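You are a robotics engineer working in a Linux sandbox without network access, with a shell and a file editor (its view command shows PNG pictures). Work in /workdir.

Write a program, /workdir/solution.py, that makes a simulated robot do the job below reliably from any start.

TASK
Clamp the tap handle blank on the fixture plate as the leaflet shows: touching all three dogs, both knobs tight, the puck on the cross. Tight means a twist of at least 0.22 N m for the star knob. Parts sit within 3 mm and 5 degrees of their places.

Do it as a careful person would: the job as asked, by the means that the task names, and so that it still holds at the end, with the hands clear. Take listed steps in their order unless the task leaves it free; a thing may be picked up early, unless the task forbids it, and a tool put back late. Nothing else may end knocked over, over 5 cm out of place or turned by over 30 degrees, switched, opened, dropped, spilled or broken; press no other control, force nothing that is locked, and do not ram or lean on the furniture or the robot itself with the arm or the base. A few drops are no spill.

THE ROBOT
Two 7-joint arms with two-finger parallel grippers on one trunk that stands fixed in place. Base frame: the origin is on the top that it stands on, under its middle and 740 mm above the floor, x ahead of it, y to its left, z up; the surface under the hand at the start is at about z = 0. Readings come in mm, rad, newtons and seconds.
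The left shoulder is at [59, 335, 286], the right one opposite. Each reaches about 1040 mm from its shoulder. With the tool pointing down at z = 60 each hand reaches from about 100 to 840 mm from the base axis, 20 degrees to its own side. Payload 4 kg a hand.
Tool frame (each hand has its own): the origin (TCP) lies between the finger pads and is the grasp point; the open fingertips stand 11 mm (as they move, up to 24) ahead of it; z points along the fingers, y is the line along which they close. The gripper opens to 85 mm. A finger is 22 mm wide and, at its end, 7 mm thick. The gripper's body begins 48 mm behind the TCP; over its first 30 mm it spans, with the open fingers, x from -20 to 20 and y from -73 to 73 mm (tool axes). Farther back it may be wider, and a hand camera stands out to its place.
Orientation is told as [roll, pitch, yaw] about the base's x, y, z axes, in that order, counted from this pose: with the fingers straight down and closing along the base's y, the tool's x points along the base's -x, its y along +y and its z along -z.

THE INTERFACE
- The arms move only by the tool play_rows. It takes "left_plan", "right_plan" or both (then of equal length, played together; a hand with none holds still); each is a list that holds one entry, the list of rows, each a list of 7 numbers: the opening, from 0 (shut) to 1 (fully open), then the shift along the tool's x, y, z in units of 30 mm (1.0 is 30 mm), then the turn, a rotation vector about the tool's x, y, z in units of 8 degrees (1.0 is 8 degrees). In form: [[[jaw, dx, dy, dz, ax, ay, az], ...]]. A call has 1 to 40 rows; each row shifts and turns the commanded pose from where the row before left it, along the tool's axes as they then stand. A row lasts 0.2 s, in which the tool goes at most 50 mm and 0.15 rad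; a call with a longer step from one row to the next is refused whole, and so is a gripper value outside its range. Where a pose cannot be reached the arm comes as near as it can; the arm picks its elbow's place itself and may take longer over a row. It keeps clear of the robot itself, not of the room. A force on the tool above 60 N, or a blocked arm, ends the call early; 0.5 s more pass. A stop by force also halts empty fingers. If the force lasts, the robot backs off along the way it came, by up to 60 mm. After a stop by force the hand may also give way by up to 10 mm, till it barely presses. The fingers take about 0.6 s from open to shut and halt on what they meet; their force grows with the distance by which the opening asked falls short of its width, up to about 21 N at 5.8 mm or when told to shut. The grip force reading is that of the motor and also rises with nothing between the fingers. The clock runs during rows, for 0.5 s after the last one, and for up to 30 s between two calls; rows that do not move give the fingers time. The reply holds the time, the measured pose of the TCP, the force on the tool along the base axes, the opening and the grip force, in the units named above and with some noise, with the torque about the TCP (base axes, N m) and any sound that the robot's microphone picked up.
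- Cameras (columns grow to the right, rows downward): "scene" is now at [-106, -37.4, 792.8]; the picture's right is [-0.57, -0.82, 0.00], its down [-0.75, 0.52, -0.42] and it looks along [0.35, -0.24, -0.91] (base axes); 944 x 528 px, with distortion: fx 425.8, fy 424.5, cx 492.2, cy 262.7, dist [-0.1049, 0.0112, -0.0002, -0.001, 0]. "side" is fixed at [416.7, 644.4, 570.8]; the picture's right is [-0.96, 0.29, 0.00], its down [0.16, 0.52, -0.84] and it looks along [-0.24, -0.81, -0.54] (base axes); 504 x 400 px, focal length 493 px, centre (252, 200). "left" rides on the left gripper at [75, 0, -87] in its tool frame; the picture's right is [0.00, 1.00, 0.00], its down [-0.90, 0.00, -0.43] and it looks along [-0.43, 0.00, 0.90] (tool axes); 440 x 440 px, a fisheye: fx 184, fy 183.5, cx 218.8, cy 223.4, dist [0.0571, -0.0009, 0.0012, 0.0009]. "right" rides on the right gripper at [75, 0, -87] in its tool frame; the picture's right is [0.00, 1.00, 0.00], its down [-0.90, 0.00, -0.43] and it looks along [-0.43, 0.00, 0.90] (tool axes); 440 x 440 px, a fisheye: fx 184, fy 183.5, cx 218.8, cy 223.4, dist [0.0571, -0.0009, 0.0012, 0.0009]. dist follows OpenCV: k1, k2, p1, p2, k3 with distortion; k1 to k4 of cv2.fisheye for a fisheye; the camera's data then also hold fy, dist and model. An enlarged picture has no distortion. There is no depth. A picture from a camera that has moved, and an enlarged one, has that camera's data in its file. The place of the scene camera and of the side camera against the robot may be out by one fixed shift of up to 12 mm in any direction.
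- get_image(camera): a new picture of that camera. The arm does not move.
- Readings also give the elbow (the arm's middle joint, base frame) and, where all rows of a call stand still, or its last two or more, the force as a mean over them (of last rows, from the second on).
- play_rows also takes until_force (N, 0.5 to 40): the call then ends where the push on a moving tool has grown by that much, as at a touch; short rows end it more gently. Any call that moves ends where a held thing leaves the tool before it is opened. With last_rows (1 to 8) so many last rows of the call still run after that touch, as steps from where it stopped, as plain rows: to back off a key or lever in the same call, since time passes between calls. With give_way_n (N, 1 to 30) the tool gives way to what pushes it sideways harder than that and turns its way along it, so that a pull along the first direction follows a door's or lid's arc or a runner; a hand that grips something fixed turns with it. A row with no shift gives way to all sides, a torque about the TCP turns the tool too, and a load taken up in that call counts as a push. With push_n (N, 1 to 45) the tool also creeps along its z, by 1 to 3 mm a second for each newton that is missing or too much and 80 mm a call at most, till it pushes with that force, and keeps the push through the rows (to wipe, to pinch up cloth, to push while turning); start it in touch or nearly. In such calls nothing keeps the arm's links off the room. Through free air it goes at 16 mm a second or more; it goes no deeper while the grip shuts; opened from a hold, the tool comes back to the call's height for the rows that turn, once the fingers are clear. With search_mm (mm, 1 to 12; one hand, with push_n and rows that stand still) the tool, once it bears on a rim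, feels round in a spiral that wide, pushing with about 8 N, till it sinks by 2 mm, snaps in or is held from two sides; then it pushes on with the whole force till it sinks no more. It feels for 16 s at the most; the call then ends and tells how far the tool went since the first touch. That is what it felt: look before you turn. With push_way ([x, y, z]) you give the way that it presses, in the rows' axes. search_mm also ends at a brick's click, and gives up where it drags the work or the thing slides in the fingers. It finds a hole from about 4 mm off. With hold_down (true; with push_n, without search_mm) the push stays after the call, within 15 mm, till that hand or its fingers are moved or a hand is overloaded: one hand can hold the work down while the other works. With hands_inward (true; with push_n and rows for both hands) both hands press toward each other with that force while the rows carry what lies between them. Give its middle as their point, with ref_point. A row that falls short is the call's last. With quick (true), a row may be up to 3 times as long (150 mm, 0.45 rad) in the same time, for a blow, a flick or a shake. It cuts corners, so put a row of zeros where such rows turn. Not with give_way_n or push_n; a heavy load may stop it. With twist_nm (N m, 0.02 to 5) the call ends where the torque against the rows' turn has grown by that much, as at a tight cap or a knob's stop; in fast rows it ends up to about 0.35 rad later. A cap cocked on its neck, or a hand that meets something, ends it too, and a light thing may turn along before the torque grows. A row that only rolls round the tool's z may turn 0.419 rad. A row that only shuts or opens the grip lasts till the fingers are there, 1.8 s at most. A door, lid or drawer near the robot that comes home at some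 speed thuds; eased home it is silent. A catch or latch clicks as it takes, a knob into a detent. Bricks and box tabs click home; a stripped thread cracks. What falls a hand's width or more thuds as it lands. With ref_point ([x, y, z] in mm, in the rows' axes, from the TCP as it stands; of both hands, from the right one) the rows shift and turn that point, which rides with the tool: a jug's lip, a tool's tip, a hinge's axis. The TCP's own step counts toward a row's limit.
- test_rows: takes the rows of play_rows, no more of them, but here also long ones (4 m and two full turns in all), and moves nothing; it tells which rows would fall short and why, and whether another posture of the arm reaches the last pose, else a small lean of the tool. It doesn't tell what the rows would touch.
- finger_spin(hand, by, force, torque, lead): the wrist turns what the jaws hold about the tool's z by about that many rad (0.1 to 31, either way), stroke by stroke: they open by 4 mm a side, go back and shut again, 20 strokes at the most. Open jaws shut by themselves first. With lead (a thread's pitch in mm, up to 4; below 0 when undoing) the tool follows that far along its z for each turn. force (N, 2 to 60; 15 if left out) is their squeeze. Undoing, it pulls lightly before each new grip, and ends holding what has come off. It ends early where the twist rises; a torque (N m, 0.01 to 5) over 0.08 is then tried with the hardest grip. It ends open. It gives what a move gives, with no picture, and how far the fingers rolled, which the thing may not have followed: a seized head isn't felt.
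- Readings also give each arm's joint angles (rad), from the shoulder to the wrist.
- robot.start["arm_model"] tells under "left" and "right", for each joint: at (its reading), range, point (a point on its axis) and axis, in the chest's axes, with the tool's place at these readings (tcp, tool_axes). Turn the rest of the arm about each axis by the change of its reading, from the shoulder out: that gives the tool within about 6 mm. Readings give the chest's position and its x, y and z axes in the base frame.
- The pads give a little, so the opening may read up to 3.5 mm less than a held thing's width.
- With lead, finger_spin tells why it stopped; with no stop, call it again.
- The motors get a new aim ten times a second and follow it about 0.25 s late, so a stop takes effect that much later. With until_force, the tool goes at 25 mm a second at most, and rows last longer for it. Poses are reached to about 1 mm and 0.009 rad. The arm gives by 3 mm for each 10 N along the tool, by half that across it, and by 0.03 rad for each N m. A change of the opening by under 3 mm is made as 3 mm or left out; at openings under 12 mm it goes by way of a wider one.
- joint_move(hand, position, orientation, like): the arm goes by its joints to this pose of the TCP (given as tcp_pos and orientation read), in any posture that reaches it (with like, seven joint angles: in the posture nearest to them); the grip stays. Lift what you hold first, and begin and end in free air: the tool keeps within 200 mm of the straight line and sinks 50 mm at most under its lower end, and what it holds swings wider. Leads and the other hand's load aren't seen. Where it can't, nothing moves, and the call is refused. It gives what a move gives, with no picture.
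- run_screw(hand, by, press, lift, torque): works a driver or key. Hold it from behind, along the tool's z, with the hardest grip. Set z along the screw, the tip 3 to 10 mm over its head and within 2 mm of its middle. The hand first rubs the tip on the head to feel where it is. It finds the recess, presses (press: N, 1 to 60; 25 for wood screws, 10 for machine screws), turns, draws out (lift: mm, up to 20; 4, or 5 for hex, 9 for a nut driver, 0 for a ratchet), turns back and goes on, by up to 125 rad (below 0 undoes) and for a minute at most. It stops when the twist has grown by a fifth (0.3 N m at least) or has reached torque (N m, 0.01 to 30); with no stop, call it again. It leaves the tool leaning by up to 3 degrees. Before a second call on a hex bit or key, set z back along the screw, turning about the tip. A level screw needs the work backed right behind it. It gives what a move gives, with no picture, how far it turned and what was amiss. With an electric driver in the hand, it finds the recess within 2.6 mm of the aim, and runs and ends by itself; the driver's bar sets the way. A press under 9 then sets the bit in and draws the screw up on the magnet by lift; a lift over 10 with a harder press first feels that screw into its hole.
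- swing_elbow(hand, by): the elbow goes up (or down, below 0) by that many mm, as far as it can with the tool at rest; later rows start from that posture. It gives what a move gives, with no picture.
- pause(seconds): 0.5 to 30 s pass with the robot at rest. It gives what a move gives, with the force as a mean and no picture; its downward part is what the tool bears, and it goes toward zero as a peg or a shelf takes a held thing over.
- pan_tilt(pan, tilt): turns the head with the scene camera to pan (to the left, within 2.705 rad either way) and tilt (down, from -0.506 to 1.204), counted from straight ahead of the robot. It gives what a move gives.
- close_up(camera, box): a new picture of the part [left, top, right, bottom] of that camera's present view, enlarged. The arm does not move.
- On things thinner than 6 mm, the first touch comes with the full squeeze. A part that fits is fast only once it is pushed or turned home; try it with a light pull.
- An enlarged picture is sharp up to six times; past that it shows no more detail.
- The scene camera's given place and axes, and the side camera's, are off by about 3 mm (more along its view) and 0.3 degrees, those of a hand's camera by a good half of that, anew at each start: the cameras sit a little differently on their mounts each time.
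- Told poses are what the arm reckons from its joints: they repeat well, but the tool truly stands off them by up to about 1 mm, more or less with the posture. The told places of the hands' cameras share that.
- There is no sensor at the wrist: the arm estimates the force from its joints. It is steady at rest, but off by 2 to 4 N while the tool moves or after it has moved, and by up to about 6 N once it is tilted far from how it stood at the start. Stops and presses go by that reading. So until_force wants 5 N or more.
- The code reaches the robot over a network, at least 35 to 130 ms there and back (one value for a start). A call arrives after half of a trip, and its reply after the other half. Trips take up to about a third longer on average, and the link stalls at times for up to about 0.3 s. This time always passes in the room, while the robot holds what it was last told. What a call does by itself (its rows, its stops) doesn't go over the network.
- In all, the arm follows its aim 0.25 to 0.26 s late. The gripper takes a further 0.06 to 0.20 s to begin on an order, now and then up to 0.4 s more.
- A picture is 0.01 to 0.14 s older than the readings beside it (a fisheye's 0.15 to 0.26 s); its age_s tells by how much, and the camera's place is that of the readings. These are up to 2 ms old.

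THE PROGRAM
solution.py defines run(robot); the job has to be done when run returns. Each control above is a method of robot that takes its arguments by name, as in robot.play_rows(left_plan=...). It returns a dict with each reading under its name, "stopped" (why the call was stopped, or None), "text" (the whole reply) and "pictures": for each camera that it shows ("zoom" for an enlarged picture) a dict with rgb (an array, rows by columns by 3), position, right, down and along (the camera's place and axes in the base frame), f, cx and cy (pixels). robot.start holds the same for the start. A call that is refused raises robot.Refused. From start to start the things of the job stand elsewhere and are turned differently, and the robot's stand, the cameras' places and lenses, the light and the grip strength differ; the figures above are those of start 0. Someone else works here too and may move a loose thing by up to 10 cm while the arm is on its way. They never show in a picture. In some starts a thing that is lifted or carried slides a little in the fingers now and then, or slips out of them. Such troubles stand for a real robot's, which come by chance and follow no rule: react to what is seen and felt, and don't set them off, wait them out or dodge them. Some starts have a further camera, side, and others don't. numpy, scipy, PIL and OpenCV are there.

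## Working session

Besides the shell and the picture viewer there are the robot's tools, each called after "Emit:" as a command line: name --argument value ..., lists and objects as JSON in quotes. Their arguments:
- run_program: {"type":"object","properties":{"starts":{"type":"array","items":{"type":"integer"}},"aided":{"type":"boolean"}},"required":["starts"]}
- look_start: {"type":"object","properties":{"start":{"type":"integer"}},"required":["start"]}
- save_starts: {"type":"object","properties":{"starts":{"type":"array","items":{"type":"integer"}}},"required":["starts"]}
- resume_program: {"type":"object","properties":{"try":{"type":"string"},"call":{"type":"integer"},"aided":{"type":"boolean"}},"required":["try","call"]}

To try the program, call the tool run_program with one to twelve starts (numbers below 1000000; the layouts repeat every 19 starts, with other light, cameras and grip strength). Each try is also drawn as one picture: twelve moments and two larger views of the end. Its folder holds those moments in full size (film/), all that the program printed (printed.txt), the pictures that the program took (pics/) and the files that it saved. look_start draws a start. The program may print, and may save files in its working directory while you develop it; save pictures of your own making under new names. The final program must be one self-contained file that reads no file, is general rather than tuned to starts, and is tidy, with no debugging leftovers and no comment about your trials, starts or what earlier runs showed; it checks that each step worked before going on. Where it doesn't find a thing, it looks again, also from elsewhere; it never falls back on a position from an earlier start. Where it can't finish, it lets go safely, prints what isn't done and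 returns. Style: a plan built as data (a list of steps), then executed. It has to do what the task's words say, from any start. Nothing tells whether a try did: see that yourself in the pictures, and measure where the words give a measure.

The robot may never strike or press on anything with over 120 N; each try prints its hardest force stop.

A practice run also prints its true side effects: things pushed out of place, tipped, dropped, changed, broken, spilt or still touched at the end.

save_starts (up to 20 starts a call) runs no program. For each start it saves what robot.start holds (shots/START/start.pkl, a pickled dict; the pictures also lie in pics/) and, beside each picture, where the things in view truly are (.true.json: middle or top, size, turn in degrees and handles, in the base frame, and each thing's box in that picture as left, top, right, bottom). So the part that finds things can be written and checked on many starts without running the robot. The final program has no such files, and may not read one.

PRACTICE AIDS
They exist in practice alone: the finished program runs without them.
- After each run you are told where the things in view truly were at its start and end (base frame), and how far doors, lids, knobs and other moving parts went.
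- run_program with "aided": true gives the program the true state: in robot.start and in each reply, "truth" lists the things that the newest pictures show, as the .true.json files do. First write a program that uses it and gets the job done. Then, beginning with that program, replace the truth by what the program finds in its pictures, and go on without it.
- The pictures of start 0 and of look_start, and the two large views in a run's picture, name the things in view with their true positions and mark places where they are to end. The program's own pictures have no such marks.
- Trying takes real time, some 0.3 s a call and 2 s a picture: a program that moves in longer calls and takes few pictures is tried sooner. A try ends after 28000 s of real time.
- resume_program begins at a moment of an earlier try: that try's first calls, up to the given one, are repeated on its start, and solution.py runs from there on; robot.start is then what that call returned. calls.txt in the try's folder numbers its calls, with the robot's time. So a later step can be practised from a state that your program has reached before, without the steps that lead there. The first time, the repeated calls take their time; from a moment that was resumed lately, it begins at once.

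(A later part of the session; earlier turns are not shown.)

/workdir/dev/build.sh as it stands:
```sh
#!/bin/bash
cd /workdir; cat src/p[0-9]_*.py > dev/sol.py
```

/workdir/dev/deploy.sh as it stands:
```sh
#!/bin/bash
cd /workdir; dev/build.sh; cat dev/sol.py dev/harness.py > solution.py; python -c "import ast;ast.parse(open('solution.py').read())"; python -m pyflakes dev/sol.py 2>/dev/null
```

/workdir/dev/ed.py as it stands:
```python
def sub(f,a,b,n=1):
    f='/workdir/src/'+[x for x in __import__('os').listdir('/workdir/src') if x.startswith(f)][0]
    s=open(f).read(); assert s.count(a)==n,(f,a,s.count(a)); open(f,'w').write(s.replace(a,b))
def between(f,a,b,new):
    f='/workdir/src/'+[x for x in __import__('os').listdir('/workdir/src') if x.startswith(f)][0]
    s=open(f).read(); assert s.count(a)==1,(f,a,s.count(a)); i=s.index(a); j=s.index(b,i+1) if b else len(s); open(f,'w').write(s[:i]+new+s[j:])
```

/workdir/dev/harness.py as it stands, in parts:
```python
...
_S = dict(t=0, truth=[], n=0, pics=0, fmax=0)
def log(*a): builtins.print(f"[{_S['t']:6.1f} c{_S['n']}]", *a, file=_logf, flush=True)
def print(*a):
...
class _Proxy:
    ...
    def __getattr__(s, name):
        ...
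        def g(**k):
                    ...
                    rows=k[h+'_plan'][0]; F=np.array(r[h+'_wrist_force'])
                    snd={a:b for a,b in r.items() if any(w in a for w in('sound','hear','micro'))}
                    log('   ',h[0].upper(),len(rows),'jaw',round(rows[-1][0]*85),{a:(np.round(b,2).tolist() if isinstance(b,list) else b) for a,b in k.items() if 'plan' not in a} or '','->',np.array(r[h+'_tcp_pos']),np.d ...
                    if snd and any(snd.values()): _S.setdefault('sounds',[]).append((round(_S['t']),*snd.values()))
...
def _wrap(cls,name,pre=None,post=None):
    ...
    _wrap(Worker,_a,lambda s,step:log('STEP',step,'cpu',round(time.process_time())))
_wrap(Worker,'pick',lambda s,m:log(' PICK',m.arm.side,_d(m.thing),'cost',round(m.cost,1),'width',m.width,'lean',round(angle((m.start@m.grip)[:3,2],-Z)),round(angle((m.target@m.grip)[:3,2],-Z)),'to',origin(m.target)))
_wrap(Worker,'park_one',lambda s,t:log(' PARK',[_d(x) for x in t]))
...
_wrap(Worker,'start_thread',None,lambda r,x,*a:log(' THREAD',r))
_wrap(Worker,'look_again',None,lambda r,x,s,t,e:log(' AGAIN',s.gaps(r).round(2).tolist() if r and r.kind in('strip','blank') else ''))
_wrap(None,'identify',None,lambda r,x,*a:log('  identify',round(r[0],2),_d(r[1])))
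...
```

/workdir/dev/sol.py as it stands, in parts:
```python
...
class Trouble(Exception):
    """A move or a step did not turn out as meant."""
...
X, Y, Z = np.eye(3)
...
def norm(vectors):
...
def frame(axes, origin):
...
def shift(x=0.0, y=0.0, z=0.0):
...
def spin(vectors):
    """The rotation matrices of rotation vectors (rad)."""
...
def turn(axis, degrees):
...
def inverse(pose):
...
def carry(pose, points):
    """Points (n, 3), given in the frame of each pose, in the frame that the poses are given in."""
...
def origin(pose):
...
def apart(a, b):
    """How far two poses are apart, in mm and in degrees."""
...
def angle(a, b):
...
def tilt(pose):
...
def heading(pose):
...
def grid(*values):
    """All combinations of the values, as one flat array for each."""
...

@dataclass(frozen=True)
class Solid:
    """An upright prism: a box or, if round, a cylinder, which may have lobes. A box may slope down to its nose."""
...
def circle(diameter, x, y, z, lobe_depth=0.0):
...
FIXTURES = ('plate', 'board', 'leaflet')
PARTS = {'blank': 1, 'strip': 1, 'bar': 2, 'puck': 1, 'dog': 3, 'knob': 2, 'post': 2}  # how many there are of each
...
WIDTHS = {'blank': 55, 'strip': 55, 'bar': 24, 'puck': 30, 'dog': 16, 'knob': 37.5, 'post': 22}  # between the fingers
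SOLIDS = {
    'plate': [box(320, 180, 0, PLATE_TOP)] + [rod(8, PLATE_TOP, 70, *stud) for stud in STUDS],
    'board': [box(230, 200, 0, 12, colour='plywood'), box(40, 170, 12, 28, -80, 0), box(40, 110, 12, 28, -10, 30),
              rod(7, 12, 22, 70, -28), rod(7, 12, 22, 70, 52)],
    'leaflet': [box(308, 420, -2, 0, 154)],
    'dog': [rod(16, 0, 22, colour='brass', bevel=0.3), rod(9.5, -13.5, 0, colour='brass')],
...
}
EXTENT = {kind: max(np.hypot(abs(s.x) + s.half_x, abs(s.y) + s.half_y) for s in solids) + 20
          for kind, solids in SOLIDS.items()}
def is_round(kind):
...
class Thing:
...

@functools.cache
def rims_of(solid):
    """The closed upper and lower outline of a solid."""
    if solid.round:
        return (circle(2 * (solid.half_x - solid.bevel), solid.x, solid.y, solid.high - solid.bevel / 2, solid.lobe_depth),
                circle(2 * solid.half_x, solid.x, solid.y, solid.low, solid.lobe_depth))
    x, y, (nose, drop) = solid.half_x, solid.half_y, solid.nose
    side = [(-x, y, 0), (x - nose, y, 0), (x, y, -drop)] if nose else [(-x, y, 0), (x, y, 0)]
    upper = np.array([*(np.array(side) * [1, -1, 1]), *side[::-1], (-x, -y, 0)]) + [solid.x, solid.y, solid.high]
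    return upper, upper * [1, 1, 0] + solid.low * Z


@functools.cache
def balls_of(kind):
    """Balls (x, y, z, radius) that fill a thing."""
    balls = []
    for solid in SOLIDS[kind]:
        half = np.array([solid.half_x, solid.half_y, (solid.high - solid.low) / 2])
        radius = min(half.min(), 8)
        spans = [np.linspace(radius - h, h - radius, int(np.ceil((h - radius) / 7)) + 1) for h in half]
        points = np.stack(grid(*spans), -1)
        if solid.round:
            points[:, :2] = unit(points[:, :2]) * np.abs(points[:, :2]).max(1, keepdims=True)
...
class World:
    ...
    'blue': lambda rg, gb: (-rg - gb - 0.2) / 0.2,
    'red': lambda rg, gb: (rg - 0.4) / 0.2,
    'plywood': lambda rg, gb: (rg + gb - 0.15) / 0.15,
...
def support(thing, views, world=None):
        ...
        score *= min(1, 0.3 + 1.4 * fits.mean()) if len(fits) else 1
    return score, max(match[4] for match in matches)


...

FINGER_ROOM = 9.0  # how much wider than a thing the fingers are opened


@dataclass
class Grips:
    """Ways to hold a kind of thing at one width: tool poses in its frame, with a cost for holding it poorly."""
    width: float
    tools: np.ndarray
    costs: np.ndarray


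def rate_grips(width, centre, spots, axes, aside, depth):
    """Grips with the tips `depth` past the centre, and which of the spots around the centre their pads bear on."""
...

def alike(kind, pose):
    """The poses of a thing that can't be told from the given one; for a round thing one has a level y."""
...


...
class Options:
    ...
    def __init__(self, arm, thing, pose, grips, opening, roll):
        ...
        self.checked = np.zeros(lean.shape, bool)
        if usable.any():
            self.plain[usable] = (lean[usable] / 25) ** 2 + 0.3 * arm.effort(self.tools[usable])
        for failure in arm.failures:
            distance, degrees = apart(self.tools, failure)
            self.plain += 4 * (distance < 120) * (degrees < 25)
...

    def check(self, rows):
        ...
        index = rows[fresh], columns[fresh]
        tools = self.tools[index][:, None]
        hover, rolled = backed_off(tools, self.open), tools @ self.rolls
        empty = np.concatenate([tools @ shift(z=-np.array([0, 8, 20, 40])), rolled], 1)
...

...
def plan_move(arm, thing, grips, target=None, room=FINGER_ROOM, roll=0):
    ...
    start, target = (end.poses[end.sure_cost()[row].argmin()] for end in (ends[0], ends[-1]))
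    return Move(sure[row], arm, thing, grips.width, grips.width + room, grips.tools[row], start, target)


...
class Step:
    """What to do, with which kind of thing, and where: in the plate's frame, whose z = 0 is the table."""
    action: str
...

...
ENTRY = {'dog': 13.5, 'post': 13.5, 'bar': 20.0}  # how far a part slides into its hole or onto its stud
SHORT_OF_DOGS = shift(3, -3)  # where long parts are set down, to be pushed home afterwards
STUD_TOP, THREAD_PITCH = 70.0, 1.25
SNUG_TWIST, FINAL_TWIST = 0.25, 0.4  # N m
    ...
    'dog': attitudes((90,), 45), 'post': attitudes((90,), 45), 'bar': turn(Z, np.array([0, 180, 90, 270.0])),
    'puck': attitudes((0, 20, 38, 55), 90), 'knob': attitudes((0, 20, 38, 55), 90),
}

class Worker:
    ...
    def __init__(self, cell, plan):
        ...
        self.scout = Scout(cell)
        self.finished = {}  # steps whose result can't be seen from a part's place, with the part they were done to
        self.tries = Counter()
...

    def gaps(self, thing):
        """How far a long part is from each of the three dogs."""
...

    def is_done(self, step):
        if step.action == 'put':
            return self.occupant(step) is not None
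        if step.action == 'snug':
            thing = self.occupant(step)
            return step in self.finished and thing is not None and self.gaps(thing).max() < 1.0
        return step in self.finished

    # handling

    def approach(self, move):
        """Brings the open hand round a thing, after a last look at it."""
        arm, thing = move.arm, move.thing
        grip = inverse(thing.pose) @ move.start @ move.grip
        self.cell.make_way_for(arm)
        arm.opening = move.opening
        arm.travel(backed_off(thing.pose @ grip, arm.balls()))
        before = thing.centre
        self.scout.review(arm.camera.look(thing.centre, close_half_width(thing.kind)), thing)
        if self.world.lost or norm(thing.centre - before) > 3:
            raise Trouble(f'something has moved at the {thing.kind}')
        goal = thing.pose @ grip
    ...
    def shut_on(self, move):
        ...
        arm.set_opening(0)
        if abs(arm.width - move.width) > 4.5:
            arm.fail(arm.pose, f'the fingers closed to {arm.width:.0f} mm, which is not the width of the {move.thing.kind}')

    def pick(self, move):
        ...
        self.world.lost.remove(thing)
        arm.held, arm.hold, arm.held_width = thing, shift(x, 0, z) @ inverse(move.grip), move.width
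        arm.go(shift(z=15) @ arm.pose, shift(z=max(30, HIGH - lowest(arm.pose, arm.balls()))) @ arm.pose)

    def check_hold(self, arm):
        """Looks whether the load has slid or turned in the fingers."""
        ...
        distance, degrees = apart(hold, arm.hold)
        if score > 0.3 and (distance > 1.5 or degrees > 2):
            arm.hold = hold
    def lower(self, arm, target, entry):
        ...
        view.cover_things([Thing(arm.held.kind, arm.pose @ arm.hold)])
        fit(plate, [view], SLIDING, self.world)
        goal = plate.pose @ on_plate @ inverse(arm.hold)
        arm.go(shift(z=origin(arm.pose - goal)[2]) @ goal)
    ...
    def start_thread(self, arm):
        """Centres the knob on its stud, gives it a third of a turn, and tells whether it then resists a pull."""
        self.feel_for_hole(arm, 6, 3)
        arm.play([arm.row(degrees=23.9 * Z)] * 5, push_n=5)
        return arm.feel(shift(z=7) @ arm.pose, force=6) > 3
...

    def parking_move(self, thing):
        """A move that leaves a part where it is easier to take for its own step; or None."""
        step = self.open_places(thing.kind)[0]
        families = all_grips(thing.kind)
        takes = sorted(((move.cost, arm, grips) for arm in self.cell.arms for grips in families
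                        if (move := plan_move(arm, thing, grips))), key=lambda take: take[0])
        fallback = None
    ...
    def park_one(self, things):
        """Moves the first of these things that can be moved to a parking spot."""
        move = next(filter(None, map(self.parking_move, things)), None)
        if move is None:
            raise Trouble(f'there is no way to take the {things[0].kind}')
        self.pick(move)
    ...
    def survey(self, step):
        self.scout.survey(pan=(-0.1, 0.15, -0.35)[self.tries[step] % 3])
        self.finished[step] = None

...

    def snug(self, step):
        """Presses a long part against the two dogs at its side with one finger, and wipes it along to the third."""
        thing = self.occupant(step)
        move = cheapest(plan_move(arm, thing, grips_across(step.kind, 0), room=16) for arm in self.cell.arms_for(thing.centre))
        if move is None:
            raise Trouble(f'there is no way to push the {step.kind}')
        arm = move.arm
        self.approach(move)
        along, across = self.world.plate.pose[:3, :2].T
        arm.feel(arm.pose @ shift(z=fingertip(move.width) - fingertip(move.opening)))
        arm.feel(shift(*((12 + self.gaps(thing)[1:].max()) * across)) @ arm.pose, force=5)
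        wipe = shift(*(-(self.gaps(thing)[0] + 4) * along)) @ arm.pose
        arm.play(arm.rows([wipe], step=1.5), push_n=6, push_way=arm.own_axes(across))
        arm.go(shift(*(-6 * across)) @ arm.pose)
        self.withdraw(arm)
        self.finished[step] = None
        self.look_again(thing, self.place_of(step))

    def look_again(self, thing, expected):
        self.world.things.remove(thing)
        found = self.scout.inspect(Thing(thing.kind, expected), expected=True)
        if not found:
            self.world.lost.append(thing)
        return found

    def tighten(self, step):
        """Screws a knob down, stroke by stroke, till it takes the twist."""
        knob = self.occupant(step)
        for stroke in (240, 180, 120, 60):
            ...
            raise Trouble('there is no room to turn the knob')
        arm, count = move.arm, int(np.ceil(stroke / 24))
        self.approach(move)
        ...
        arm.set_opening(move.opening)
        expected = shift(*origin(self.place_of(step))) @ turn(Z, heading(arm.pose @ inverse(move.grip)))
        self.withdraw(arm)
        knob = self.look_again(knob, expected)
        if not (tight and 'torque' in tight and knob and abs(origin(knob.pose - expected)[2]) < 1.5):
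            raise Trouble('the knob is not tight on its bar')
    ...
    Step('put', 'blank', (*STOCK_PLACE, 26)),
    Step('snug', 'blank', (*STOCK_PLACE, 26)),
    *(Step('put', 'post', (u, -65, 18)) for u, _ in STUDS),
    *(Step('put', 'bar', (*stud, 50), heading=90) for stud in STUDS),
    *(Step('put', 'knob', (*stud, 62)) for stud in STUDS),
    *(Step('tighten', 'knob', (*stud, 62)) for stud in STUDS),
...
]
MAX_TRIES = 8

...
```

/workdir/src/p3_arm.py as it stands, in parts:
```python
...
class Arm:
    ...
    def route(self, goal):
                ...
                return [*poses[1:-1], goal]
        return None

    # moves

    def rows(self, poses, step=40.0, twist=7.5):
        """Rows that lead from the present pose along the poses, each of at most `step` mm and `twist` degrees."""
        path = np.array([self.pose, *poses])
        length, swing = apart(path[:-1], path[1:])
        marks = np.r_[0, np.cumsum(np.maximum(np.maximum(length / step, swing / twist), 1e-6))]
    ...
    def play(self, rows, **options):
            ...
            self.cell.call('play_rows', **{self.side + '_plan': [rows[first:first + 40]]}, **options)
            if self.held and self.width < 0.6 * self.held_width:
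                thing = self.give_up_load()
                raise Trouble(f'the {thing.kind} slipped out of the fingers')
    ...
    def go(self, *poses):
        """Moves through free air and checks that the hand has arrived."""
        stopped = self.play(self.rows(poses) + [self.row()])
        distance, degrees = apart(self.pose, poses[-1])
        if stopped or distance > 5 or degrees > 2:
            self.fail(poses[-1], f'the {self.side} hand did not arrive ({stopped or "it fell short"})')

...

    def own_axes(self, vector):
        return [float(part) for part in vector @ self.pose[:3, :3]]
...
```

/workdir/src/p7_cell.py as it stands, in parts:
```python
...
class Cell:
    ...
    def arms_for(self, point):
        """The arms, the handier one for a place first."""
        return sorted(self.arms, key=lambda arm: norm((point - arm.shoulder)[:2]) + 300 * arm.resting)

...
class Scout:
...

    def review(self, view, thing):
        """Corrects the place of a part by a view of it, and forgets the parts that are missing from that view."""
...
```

View /tmp/a.png

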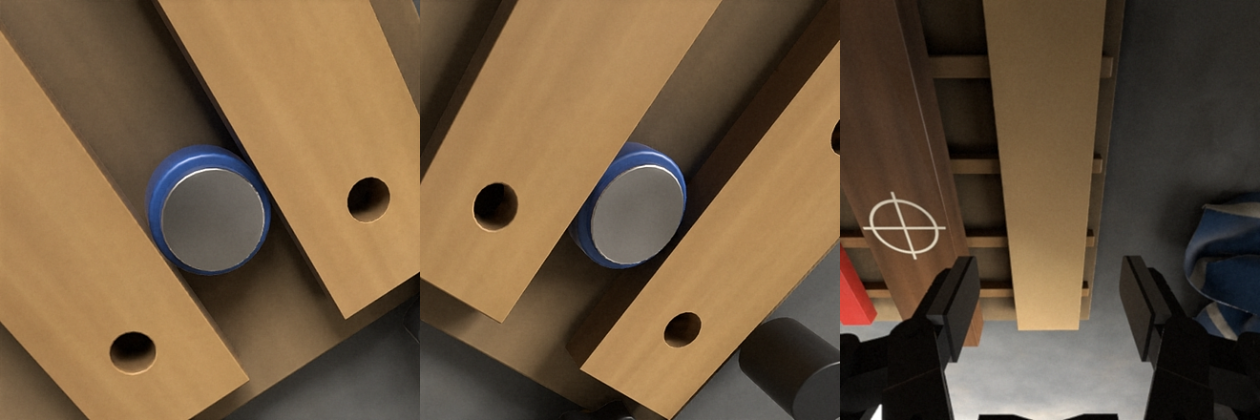

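```bash
cd /workdir/dev; python - <<'E'
from ed import *
# --- arm
sub('p3','''        stopped = self.play(self.rows(poses) + [self.row()])
        distance, degrees = apart(self.pose, poses[-1])
        if stopped or distance > 5 or degrees > 2:
''','''        length = apart(self.pose, poses[-1])[0]
        stopped = self.play(self.rows(poses) + [self.row()])
        distance, degrees = apart(self.pose, poses[-1])
        if stopped or distance > 6 + 0.015 * length or degrees > 2.5:
''')
sub('p3','''            if self.held and self.width < 0.6 * self.held_width:
''','''            if self.held and self.width < 4:
''')
sub('p7','+ 300 * arm.resting','+ 450 * arm.resting')
# --- puck faces
sub('p2','''EXTENT = {''','''FACES = {'puck': [(16, 'steel'), (0, 'blue')]}  # the height and the colour of an upper and a lower face
EXTENT = {''')
sub('p5','''    'red': lambda''','''    'steel': lambda rg, gb: (rg + gb + 0.4) / 0.2,
    'red': lambda''')
sub('p5','''    return score, max(match[4] for match in matches)
''','''    for view, ((height, colour), side) in itertools.product(views, zip(FACES.get(thing.kind, ()), (1, -1))):
        points = carry(thing.pose, circle(14, 0, 0, height))
        shown = in_sight(points, thing, view, world)
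        if shown.any() and angle(view.eye - thing.centre, side * thing.pose[:3, 2]) < 70:
            score *= 0.65 + 0.35 * view.colour_fit(colour, points[shown]).mean()
    return score, max(match[4] for match in matches)
''')
# --- grips
between('p6','@functools.cache\ndef grips_endwise','def alike(','''@functools.cache
def grips_endwise(kind, skew=0):
    """Grips that close on the two ends of a round thing, or askew to its axis."""
    aside, depth, flip = grid(range(-9, 10, 3), np.arange(2, 11, 2.0), [0, 180])
    axes = turn(X, 90.0) @ turn(Z, float(skew))
    rims = np.vstack([rim for solid in SOLIDS[kind] for rim in rims_of(solid)]) @ axes[:3, :3]
    low, high = rims.min(0), rims.max(0)
    tools, costs, _ = rate_grips((high - low)[1], axes[:3, :3] @ (low + high) / 2, carry(axes @ turn(X, 90.0), circle(7, 0, 0, 0)),
                                 axes @ turn(Z, flip), aside, depth)
    usable = np.isfinite(costs)
    return Grips((high - low)[1], tools[usable], costs[usable] + (8 if skew else 3), exact=not skew)


def all_grips(kind, askew):
    """The families of grips by which a thing can at least be moved elsewhere."""
    if askew:
        return [grips_endwise(kind, skew) for skew in range(-75, 76, 15) if skew and is_round(kind)]
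    return [grips_across(kind), *([grips_endwise(kind)] if is_round(kind) else []),
            *([grips_across(kind, by_pin=True)] if kind in ('dog', 'post') else [])]


''')
sub('p6','''    costs: np.ndarray

''','''    costs: np.ndarray
    exact: bool = True  # whether the thing keeps its pose as the fingers shut

''')
sub('p6','''        if usable.any():
            self.cost[usable] = self.plain[usable] + cost_of_room(arm.clearance(self.tools[usable], self.shut[:8], [thing]))
''','''        if usable.any():
            room = arm.clearance(np.array([np.eye(4), EASED])[:, None] @ self.tools[usable], self.shut[:8], [thing])
            self.cost[usable] = np.where(room[0] > 1.5, self.plain[usable] + cost_of_room(room[1]), np.inf)
''')
sub('p6','''        tools = self.tools[index][:, None]
''','''        tools = EASED @ self.tools[index][:, None]
''')
sub('p6','''fingers are opened
''','''fingers are opened
EASED = shift(z=2.5)  # coming close to what lies below costs less than coming close to what stands beside
''')
sub('p6','''    width: float
    opening: float
''','''    grips: Grips
    opening: float
''')
sub('p6','thing, grips.width, grips.width + room,','thing, grips, grips.width + room,')
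# --- work
between('p8','@dataclass(frozen=True)\nclass Step','    """What to do','@dataclass(frozen=True, eq=False)\nclass Step:\n')
sub('p8','shift(3, -3)','shift(6, -4)')
sub('p8','''    'puck': attitudes((0, 20, 38, 55), 90), 'knob': attitudes((0, 20, 38, 55), 90),
''','''    'puck': attitudes((0, 20, 38, 55, 90), 90), 'knob': attitudes((0, 20, 38, 55, 90), 90),
''')
sub('p8','''STUD_TOP, THREAD''','''PLAY = {'strip': 14, 'blank': 14, 'puck': 1.8}  # how far from its place a part may be seen; 6 in a hole or on a stud
STUD_TOP, THREAD''')
sub('p8',"self.finished = {}  # steps whose result can't be seen from a part's place, with the part they were done to",
 "self.finished = set()  # the steps whose result can't be told from a part's place")
sub('p8','''            if np.hypot(x, y) < (8 if step.kind in ('strip', 'blank') else 2.3) and tilt(thing.pose) < 4 \\
                    and -2.3 < z < (9.5 if step.kind == 'knob' else 2.3) and (askew < 4 or is_round(step.kind)):
''','''            if np.hypot(x, y) < PLAY.get(step.kind, 6) and -3.5 < z < (10.5 if step.kind == 'knob' else 3.5) \\
                    and (tilt(thing.pose) < 5 if is_round(step.kind) else askew < 3.5):
''')
between('p8','    def gaps(self, thing):','    # handling','''    def is_done(self, step):
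        return self.occupant(step) is not None if step.action == 'put' else step in self.finished

    def gaps(self, step):
        """Measures in close pictures how far a long part is from each of the three dogs."""
        part, gaps = self.occupant(step), []
        for dog_step in (other for other in self.plan if other.kind == 'dog'):
            dog = self.occupant(dog_step)
            part.pose, dog.pose = self.place_of(step), self.place_of(dog_step)
            views = self.scout.hand_view(dog.centre, 40)
            if not views:
                raise Trouble('there is no place to look at the dogs from')
            seen = [fit(copy.copy(thing), views, SLIDING, World(set(self.world.things) - {thing}), WIDE_REACHES[1:])
                    for thing in (part, dog)]
            place = carry(inverse(seen[0].pose), origin(seen[1].pose)[None]) * [1, 1, 0] + Z
            gaps.append(solid_distance(SOLIDS[step.kind][0], place)[0] - WIDTHS['dog'] / 2)
        return np.array(gaps)

''')
sub('p8','''        before = thing.centre
        self.scout.review(arm.camera.look(thing.centre, close_half_width(thing.kind)), thing)
        if self.world.lost or norm(thing.centre - before) > 3:
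''','''        before, along = thing.centre, thing.pose[:3, 0]
        toward_end = np.sign((origin(arm.camera.pose) - before) @ along) * max(0, SOLIDS[thing.kind][0].half_x - 60)
        self.scout.review(arm.camera.look(before + toward_end * along, close_half_width(thing.kind) - abs(toward_end) / 2), thing)
        if self.world.lost or norm(thing.centre - before) > 3.5:
''')
sub('p8','''        if abs(arm.width - move.width) > 4.5:
''','''        if not (move.grips.width - 4.5 if move.grips.exact else 6) < arm.width < move.grips.width + 4.5:
''')
between('p8','        arm.held, arm.hold, arm.held_width = thing','    def check_hold','''        self.finished -= {step for step in self.finished if (step.action, step.kind) == ('snug', thing.kind)}
        arm.held, arm.hold, arm.held_width = thing, shift(x, 0, z) @ inverse(move.grip), move.grips.width
        if arm.feel(shift(z=15) @ arm.pose, force=12) > 5:
            arm.give_up_load()
            arm.fail(arm.pose, f'the {thing.kind} is stuck')
        arm.go(shift(z=max(15, HIGH - lowest(arm.pose, arm.balls()))) @ arm.pose)

''')
sub('p8','(distance > 1.5 or degrees > 2)','(distance > 4 or degrees > 3)')
sub('p8','''        fit(plate, [view], SLIDING, self.world)
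''','''        self.scout.follow_plate(view)
''')
sub('p7','''    def review(self, view, thing):''','''    def follow_plate(self, view):
        """Corrects the place of the plate by a view of it, and with it that of all that stands on it."""
        plate = self.world.plate
        before = inverse(plate.pose)
        fit(plate, [view], SLIDING, self.world)
        for thing in self.world.things:
            if thing.kind in PARTS and solid_distance(SOLIDS['plate'][0], carry(before, thing.centre[None] * [1, 1, 0]) + Z) < 0:
                thing.pose = plate.pose @ before @ thing.pose

    def review(self, view, thing):''')
sub('p7','''                return None
        self.world.add(thing)
        return thing
''','''                return None
        self.world.add(thing)
        for blank in self.world.all('blank'):
            if thing.kind == 'puck' and norm(thing.centre - blank.centre) < 30:
                seen = fit(copy.copy(blank), views, LEVEL, World(set(self.world.things) - {blank}), WIDE_REACHES[1:])
                thing.pose = blank.pose @ inverse(seen.pose) @ thing.pose
        return thing
''')
sub('p8','''        families = all_grips(thing.kind)
        takes = sorted(((move.cost, arm, grips) for arm in self.cell.arms for grips in families
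''','''        takes = sorted(((move.cost, arm, grips) for arm in self.cell.arms for grips in all_grips(thing.kind, askew)
''')
sub('p8','def parking_move(self, thing):','def parking_move(self, thing, askew):')
sub('p8','''        move = next(filter(None, map(self.parking_move, things)), None)
        if move is None:
''','''        move = next(filter(None, (self.parking_move(thing, askew) for askew in (False, True) for thing in things)), None)
        if move is None:
            self.world.forget(things[0])
''')
sub('p8','self.finished[step] = None','self.finished.add(step)',4)
between('p8','    def snug(self, step):','    def look_again','''    def snug(self, step):
        """Sees to it that a long part touches all three dogs."""
        thing = self.occupant(step)
        if norm(origin(thing.pose - self.place_of(step))[:2]) > 2 or self.gaps(step).max() > MAX_GAP:
            self.push_home(thing, self.place_of(step))
            if self.gaps(step).max() > MAX_GAP:
                self.look_again(thing, self.place_of(step))
                raise Trouble(f'the {step.kind} does not touch all three dogs')
        self.finished.add(step)

    def push_home(self, thing, place):
        """Presses a long part against the two dogs at its side with one finger, and wipes it along to the third."""
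        grips = grips_across(thing.kind, 0)
        move = cheapest(plan_move(arm, thing, grips, room=16) for arm in self.cell.arms_for(thing.centre))
        if move is None:
            raise Trouble(f'there is no way to push the {thing.kind}')
        arm, (along, across) = move.arm, place[:3, :2].T
        self.approach(move)
        u, v, _ = origin(inverse(place) @ thing.pose)
        arm.feel(arm.pose @ shift(z=fingertip(grips.width) - fingertip(move.opening)))
        arm.feel(shift(*((11 - v) * across)) @ arm.pose, force=5)
        wipe = shift(*(-(max(u, 0) + 6) * along)) @ arm.pose
        arm.play(arm.rows([wipe], step=1.5), push_n=6, push_way=arm.own_axes(across))
        arm.play(arm.rows([shift(*(-10 * across)) @ arm.pose]) + [arm.row()])
        thing.pose = place
        self.withdraw(arm)

''')
sub('p8','''STUD_TOP, THREAD''','''MAX_GAP = 0.6  # between a long part and a dog
STUD_TOP, THREAD''')
between('p8','        arm, count = move.arm, int(np.ceil(stroke / 24))','        expected = shift(','''        arm, tight = move.arm, False
        self.approach(move)
        first = heading(arm.pose)

        def turned():
            return (first - heading(arm.pose) + 30) % 360 - 30

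        for _ in range(12 * 360 // stroke):
            self.shut_on(move)
            if arm.roll(stroke - turned(), THREAD_PITCH, twist_nm=SNUG_TWIST):
                arm.set_opening(move.opening)
                self.shut_on(move)
                tight = 'torque' in (arm.roll(30, THREAD_PITCH, step=1.2, twist_nm=FINAL_TWIST) or '')
            arm.set_opening(move.opening)
            if tight:
                break
            arm.roll(-60 * ((turned() + 5) // 60))
''')
sub('p8',"if not (tight and 'torque' in tight and knob and abs(origin(knob.pose - expected)[2]) < 1.5):","if not (tight and knob and abs(origin(knob.pose - expected)[2]) < 3):")
sub('p8',"self.feel_for_hole(arm, 6, 3)\n        arm.play([arm.row(degrees=23.9 * Z)] * 5, push_n=5)","self.feel_for_hole(arm, 6, 3)\n        arm.roll(119, push_n=5)")
sub('p3','''    def own_axes(''','''    def roll(self, degrees, lead=0.0, step=23.9, **options):
        """Rolls the tool about its z, following a thread's lead; tells why it was stopped, or None."""
        count = int(abs(degrees) // step) + 1
        return self.play([self.row(lead * degrees / 360 / count * Z, degrees / count * Z)] * count, **options)

    def own_axes(''')
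sub('p9','''    *(Step('put', 'knob',''','''    Step('snug', 'blank', (*STOCK_PLACE, 26)),
    *(Step('put', 'knob',''')
s=open('/workdir/dev/harness.py').read()
s=s.replace("'width',m.width,","'width',round(m.grips.width,1),")
s=s.replace("""_wrap(Worker,'look_again',None,lambda r,x,s,t,e:log(' AGAIN',s.gaps(r).round(2).tolist() if r and r.kind in('strip','blank') else ''))""",
"""_wrap(Worker,'gaps',None,lambda r,x,s,st:log(' GAPS',st.kind,r.round(2).tolist(),'pic',_S['pics']))""")
s=s.replace("snd={a:b for a,b in r.items() if any(w in a for w in('sound','hear','micro'))}","snd={a:b for a,b in r.items() if any(w in a for w in('sound','hear','micro'))}\n                    if 'left the tool' in (r['stopped'] or ''): log('SLIP',r['text'][:120],list(r),[(x['name'],x['centre'],x['tilt']) for x in _S['truth']][:0])")
open('/workdir/dev/harness.py','w').write(s)
E
./deploy.sh; cat tp.py tq.py
```

```text
from tq import *
import sys
WS={**pickle.load(open('worlds0.pkl','rb')),**pickle.load(open('worlds1.pkl','rb'))}
def lean(p): return angle(p[:3,2],-Z)
class W2(Worker):
    def pick(s,m):
        s.m=m
        if not m.arm.resting: pass
        for a in s.cell.arms:
            if a is not m.arm: s.cell.put(a,a.rest)
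        h=backed_off(m.start@m.grip,gripper_balls(m.opening)); m.arm.opening=m.opening
        r=m.arm.route(h)
        if not r: print('R1',origin(m.arm.pose),m.arm.joints,origin(h),m.arm.posture(h)[0],why(m.arm,np.array([h]),m.arm.balls(),[]),m.arm.link_clearance(m.arm.posture(h)[0]),m.arm.link_clearance(m.arm.joints),m.arm.clearance(np.array([m.arm.pose,h]),m.arm.balls(),floor=70))
        s.cell.put(m.arm,h)
        s.world.things.remove(m.thing); m.arm.held=m.thing; m.arm.hold=inverse(m.grip); s.cell.reply[m.arm.side+'_width']=m.width
        p=m.start@m.grip; s.cell.put(m.arm,shift(z=max(30,HIGH-lowest(p,m.arm.balls())))@p)
        g=m.target@m.grip; h=shift(z=max(ENTRY.get(m.thing.kind,0)+15,HIGH-lowest(g,m.arm.balls())))@g
        r2=m.arm.route(h); s.cell.put(m.arm,h)
        s.out.append(f"{m.thing.kind}{m.arm.side[0].upper()}{m.cost:.0f}({lean(p):.0f}>{lean(g):.0f})"+("E" if m.width!=WIDTHS[m.thing.kind] else "")+('' if r else '!r1')+('' if r2 else '!r2'))
    def seat(s,a,t): return True
    def lower(s,a,t,e): s.out[-1]='PARK:'+s.out[-1]
    def release(s,a):
        t=a.held; a.held=None; t.pose=s.m.target
        if tilt(t.pose)<60 and tilt(t.pose)>1: t=levelled(t); t.pose[2,3]=18
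        s.world.add(t); a.opening=s.m.opening; s.cell.put(a,backed_off(s.m.target@s.m.grip,a.balls()))
    def snug(s,step):
        t=s.occupant(step); m=cheapest(plan_move(arm, t, grips_across(t.kind,0), room=16) for arm in s.cell.arms_for(t.centre))
        s.out.append(f"snug{m.arm.side[0]}" if m else 'NOSNUG'); t.pose=s.place_of(step); s.finished[step]=None
    def tighten(s,step):
        t=s.occupant(step)
        for stroke in (240, 180, 120, 60):
            if m := cheapest(plan_move(arm, t, grips_across(t.kind,0), room=13, roll=stroke) for arm in s.cell.arms_for(t.centre)): break
        s.out.append(f"tight{m.arm.side[0]}{stroke}" if m else 'NOTIGHT'); t.pose=s.place_of(step); s.finished[step]=None
for st in sorted(WS)[int(sys.argv[1])::2]:
    t0=time.time(); c=FakeCell(WS[st]['start'])
    for k,p in WS[st]['things']: c.world.add(Thing(k,p))
    plan=PLAN[1:-1]; w=W2(c,plan); w.out=[]
    for i in range(30):
        u=[s for s in plan if not w.is_done(s)]
        if not u: break
        try: getattr(w,u[0].action)(u[0])
        except Trouble as e: w.out.append('TROUBLE '+str(e)); break
    print(st%19,*w.out,round(time.time()-t0,1),flush=True)
from vt import *
WS={**pickle.load(open('worlds0.pkl','rb')),**pickle.load(open('worlds1.pkl','rb'))}
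def cell(lay):
    st=[s for s in WS if s%19==lay][0]; c=FakeCell(WS[st]['start'])
    for k,p in WS[st]['things']: c.world.add(Thing(k,p))
    return c,Worker(c,PLAN[1:-1])
def why(arm,poses,balls,ignore):
    W=arm.cell.world; P=carry(poses,balls[:,:3]); out={}
    out['limits']=(W.distance_to_limits(P,0)-balls[:,3]).min()
    for t in W.things+arm.cell.trunk:
        if t in ignore: continue
        d=(World([t]).distance_to_things(P)-balls[:,3]).min(); out[t.kind]=min(out.get(t.kind,99),d)
    return {k:round(float(v),1) for k,v in out.items() if v<8}
def explain(arm,thing,pose,G,room=9,roll=0,n=6,skip=1):
    grips,costs=G.tools,G.costs
    o=Options(arm,thing,pose,G,G.width+room,roll)
    tot=o.cost+costs[:,None]; print(arm.side,thing.kind,'grips',len(grips),'finite',np.isfinite(tot).sum())
    for k in np.argsort(tot.ravel())[:n*skip:skip]:
        g,i=np.unravel_index(k,tot.shape); T=o.tools[g,i]; h=backed_off(T,o.open)
        e=np.array([*(T@shift(z=-np.array([0,8,20,40]))),h,*(T@o.rolls)]); l=shift(z=np.array([0,12,30,60,90]))@T
        print('  ',round(tot[g,i],1),origin(T),'lean',round(angle(T[:3,2],-Z)),why(arm,e,o.open,[thing]),why(arm,l,o.shut,[thing]),arm.posture(np.array([T,h,l[-1],*(T@o.rolls)]))[1],arm.link_clearance(arm.posture(np.array([T,h,l[-1]]))[0]),T[:3,2])
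```

```bash
cd /workdir/dev; python - <<'E'
from ed import *
sub('p9','MAX_TRIES = 8','MAX_TRIES = 12')
s=open('tp.py').read()
s=s.replace('m.width','m.grips.width').replace('s.finished[step]=None','s.finished.add(step)')
s=s.replace("for st in sorted(WS)[int(sys.argv[1])::2]:","for st in sorted(WS)[int(sys.argv[1])::2] if __name__=='__main__' else []:")
open('tp.py','w').write(s)
E
./deploy.sh; (python tp.py 0 > /tmp/o0 2>&1 & python tp.py 1 > /tmp/o1 2>&1; wait); sort -n /tmp/o0 /tmp/o1 | sed 's/(0>0)//g' | cut -c1-330
```

```text
0 dogR4(15>15) dogR3(15>15) dogL4(15>15) stripR5(8>8) snugl blankR3(8>8) snugl postR2 postR13(45>45) barR14 PARK:barR8(16>16) barR4(8>8) snugl knobR1 knobR2 tightr240 tightr240 puckR3(15>15) 4.2
1 dogL5(15>15) dogL2(15>15) dogR4(15>15) stripR4(8>8) snugr blankR3(16>16) snugr PARK:postR8(15>21) postL14(45>45) postR16(29>60) barR3(8>8) barR6(16>16) snugr knobR1 knobL3 tightl240 tightl240 puckL3(31>0) 11.4
2 dogL4(15>15) dogL2(15>15) dogL2 stripR4(8>8) snugl blankR2(8>8) snugr postR2(15>15) PARK:postR11(15>15)E postL12(45>45) barR5(8>8) barR5(16>16) snugr knobR1 knobL3 tightl240 tightl240 puckL2 8.6
3 dogL3 dogL3(15>15) PARK:dogR5(0>15) dogL18(30>60) stripR4(8>8) snugr blankR3(16>16) snugr postR3 postR4(15>15) barR4(16>16) barR4(8>8) snugr knobR12 PARK:knobL8(26>30) knobL1 tightl240 tightl240 puckL3(34>0) 4.8
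4 dogL3 dogL2 dogL1 stripR4(8>8) snugr blankR2(16>16) snugr postR3(15>15) postR8(35>30) barR4(16>16) barR4(8>8) snugr knobR2 knobL3 tightl240 tightl240 puckR5 4.8
5 dogL3 dogR4 PARK:dogR4(3>15) dogL13(45>45) stripR4(8>8) snugr blankR3(16>16) snugr postR2(15>15) PARK:postL6(18>0) postL13(45>45) barR3(8>8) barR5(16>16) snugr knobR1 knobL3 tightl240 tightl240 puckL3 13.0
6 dogL4(15>15) dogL3(15>15) dogL1 stripR5(8>8) snugl blankR3(16>16) snugr postR2(15>15) postL4(15>15) barR5(16>16) barR7(16>16) snugr knobR1 knobL2 tightl240 tightl240 puckL3(15>15) 4.3
7 dogL5(15>15) dogL2 dogL2 stripR5(8>8) snugl blankR4(16>16) snugl postR16(47>45) PARK:postL9(32>0) postL17(45>45) barR4(16>16) barR8(24>24) snugl knobR2 knobL3 tightl240 tightl120 puckR6(15>15) 8.9
8 dogL3(15>15) dogR4(15>15) PARK:dogR3(1>15) dogL15(30>60) stripR6(8>8) snugl blankR3(16>16) snugl postR5(13>30) PARK:postR4(5>15) postL13(30>60) barL1 barL1 snugl knobL3 knobL1 tightl240 tightl240 puckL5(18>30) 11.9
9 dogL4(15>15) dogL4(15>15) dogL2(15>15) stripR4(8>8) snugr blankR2(8>8) snugr postR3(15>15) postR2(15>15) barR4(8>8) barR2(8>8) snugr knobL4 knobL2 tightl240 tightl240 puckL9(21>45) 2.8
10 dogL4(15>15) dogL3(15>15) dogL3(15>15) stripR5(8>8) snugl blankR2(16>16) snugr postR1 PARK:postR4(15>15)E postL14(45>45) barR14(8>8) PARK:barR8(16>16) barR3(8>8) snugr knobR1 knobR1 tightr240 tightr240 puckR2 6.0
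11 dogL3 dogL5(15>15) dogR7(19>30) stripR4(8>8) snugr blankR3(16>16) snugr postR3(15>15) PARK:postL6(8>0) postL13(45>45) barR5(16>16) barR4(8>8) snugr knobR11 PARK:knobR6(26>30) knobL2 tightl240 tightl240 puckL2 9.4
12 dogR3 dogR2 dogR3(15>15) stripR3(8>8) snugr blankR2(8>8) snugr postR2 PARK:postR3(0>15) postL15(30>60) barL1 barR4 snugr knobL3 knobL2 tightl240 tightl240 puckL6(17>30) 9.5
13 dogL5(15>15) dogL3(15>15) dogL2 stripR5(8>8) snugl blankR3(16>16) snugr postR4(15>15) postR6(12>30) barR4(8>8) barR4(16>16) snugr knobR1 knobL2 tightl240 tightl240 puckL2 3.9
14 dogR3 dogR9(5>45) PARK:dogR8(15>0)E dogL16(30>60) stripR5(8>8) snugr blankR3(16>16) snugr PARK:postL4 postR14(30>60) PARK:postR3(0>15) postL14(30>60) barL2 barL2 snugl knobL2 knobL2 tightl240 tightl240 puckL5(23>15) 11.7
15 dogL4(15>15) dogL2(15>15) dogL2 stripR5(8>8) snugl blankR4(16>16) snugl postR3(15>15) PARK:postL7(15>15) postL18(45>45) barR4(8>8) barR7(24>24) snugl knobR3 knobL3 tightl240 tightl120 puckL3 7.4
16 dogR4(15>15) dogR2(15>15) dogR3(15>15) stripR5(8>8) snugl blankR4(16>16) snugl postR3(15>15) postL3(15>15) barR4(8>8) barR7(24>24) snugl knobR2 knobL2(6>0) tightl240 tightl120 puckR5(11>30) 4.0
17 dogL4(15>15) dogL2(15>15) dogL9(41>30) stripR4(8>8) snugl blankR3(16>16) snugr postR3 PARK:postR4(0>15) postL17(30>60) barR3(8>8) barR6(16>16) snugr knobR1 knobL4 tightl240 tightl240 puckR5(15>15) 6.7
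18 dogR3 dogR2 PARK:dogL7(15>15) dogL13(45>45) stripR4(8>8) snugr blankR2(16>16) snugr postR3 postR4(15>15) barR5(16>16) barR3(8>8) snugr knobR1 knobR2 tightr240 tightr240 PARK:puckR14(34>52) puckR3(15>15) 8.5
```

```bash
cd /workdir/dev; cat > td.py <<'E'
import sys
from tp import *
from scipy.optimize import minimize
COM=dict(dog=7.8,post=14.4,knob=15.5,puck=8.5,bar=6,strip=4,blank=12)
def pts(kind):
    P=[]
    for s in SOLIDS[kind]:
        u,l=rims_of(s)
        if not s.round:
            u=np.vstack([np.linspace(a,b,12) for a,b in zip(u,u[1:])]); l=np.vstack([np.linspace(a,b,12) for a,b in zip(l,l[1:])])
        else: u,l=u[:-1:2],l[:-1:2]
        for f in np.linspace(0,1,int((s.high-s.low)/3)+2): P.append(u*f+l*(1-f))
        if s.round:
            for r in (u,l): P.append((r-r.mean(0))[::2]*0.5+r.mean(0))
    return np.vstack(P)-COM[kind]*Z
def settle(world,kind,pose):
    P=pts(kind); c=carry(pose,COM[kind]*Z[None])[0]; R=pose[:3,:3]
    W=World([t for t in world.things if t.kind in FIXTURES or norm(t.centre-c)<EXTENT[t.kind]+80])
    def d(p): return np.minimum(W.distance_to_things(p),p[:,2])
    while d(P@R.T+c).min()<0: c=c+Z
    v=np.zeros(6)
    for i in range(700):
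        q=P@R.T; p=q+c; D=d(p); m=D<0
        g=np.r_[0,0,-1.0,0,0,0]
        if m.any():
            n=np.stack([(d(p[m]+0.05*e)-D[m])/0.05 for e in np.eye(3)],-1); f=-D[m,None]*n*8/max(1,m.sum()**0.7)
            g=g+np.r_[f.sum(0),np.cross(q[m],f).sum(0)/14]
        v=np.clip(0.85*v+0.04*g,-0.5,0.5); c=c+v[:3]; R=spin(v[3:]/14)@R
        if i>60 and norm(v)<0.002 and norm(g)<0.02: break
    return frame(R,c)@shift(z=-COM[kind])
class W3(W2):
    def release(s,a):
        t=a.held; a.held=None; t.pose=s.m.target
        if 'PARK' in s.out[-1]: t.pose=settle(s.world,t.kind,t.pose); s.out[-1]+=f"T{tilt(t.pose):.0f}"
        s.world.add(t); a.opening=s.m.opening; s.cell.put(a,backed_off(s.m.target@s.m.grip,a.balls()))
def scenario(seed,kind):
    rng=np.random.default_rng(seed); st=sorted(WS)[seed%19]; c=FakeCell(WS[st]['start'])
    for k,p in WS[st]['things']: c.world.add(Thing(k,p))
    plan=PLAN[1:-1]; w=W3(c,plan); w.out=[]
    steps=[s for s in plan if s.action=='put']; mine=[s for s in steps if s.kind==kind][-1]
    for s in steps:
        loose=[t for t in w.loose() if t.kind==s.kind]; t=loose[rng.integers(len(loose))]
        if s is mine: break
        t.pose=w.place_of(s)
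    c.world.things.remove(t)
    base=t.centre if rng.random()<0.7 else origin(w.place_of(mine))
    while True:
        p=frame(Rotation.random(random_state=rng.integers(1<<30)).as_matrix(),np.r_[base[:2]+rng.normal(0,30,2),30])
        t.pose=settle(c.world,kind,p)
        if c.world.distance_to_things(t.centre[None],c.trunk,c.world.things)[0]>22 and tilt(t.pose)>3: break
    c.world.add(t); return c,w,mine,t,st%19
if __name__=='__main__':
  for kind in sys.argv[3:]:
    for seed in range(int(sys.argv[1]),int(sys.argv[2])):
        t0=time.time(); c,w,mine,t,lay=scenario(seed,kind); b=carry(inverse(c.world.all('board')[0].pose),t.centre[None])[0]; pl=carry(inverse(c.world.plate.pose),t.centre[None])[0]
        head=f"{kind} s{seed} L{lay} {t.centre.round()} board{b[:2].round()} plate{pl[:2].round()} T{tilt(t.pose):.0f}"; t1=time.time()
        for i in range(6):
            if w.is_done(mine): break
            try: w.put(mine)
            except Trouble as e: w.out.append('TROUBLE'); break
        print('ok  ' if w.is_done(mine) else 'FAIL',head,*w.out,round(time.time()-t1,1),flush=True)
E
timeout 100 python td.py 0 3 dog puck; nohup python td.py 0 60 dog post puck knob > /tmp/td.out 2>&1 &
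```

```text
ok   dog s0 L0 [186. 100.  35.] board[-104.   -0.] plate[ 109. -225.] T35 dogL5(35>0) 0.3
ok   dog s1 L1 [ 256. -171.   26.] board[  12. -384.] plate[72. 37.] T91 PARK:dogL4(1>0)T91 dogL13(46>45) 1.4
ok   dog s2 L2 [210. 301.  20.] board[-46. 100.] plate[-402.  -10.] T92 PARK:dogR9(2>15)T91 dogL13(46>45) 1.5
ok   puck s0 L0 [261.  24.  22.] board[-29. -76.] plate[  20. -166.] T180 PARK:puckR13(45>45)T92 puckL14(32>60) 5.8
ok   puck s1 L1 [288. -90.  33.] board[  44. -303.] plate[-9. 69.] T92 PARK:puckL12(22>55)T0 puckL2(0>0) 3.4
ok   puck s2 L2 [377. 144.  15.] board[130. -48.] plate[-245.  157.] T91 PARK:puckL8(35>25)T0 puckL1(0>0) 2.9
```

```bash
cd /workdir; ps aux | grep td.py | head; wc -l /tmp/td.out; grep -c '^ok' /tmp/td.out; grep '^FAIL' /tmp/td.out | head -40; wc -l src/*
```

```text
agent     5042  0.0  0.0   4320  2700 ?        S    21:13   0:00 grep td.py
13 /tmp/td.out
13
   96 src/p1_geometry.py
  228 src/p2_shapes.py
  235 src/p3_arm.py
   46 src/p4_camera.py
  389 src/p5_vision.py
  175 src/p6_grips.py
  210 src/p7_cell.py
  374 src/p8_work.py
   45 src/p9_plan.py
 1798 total
```

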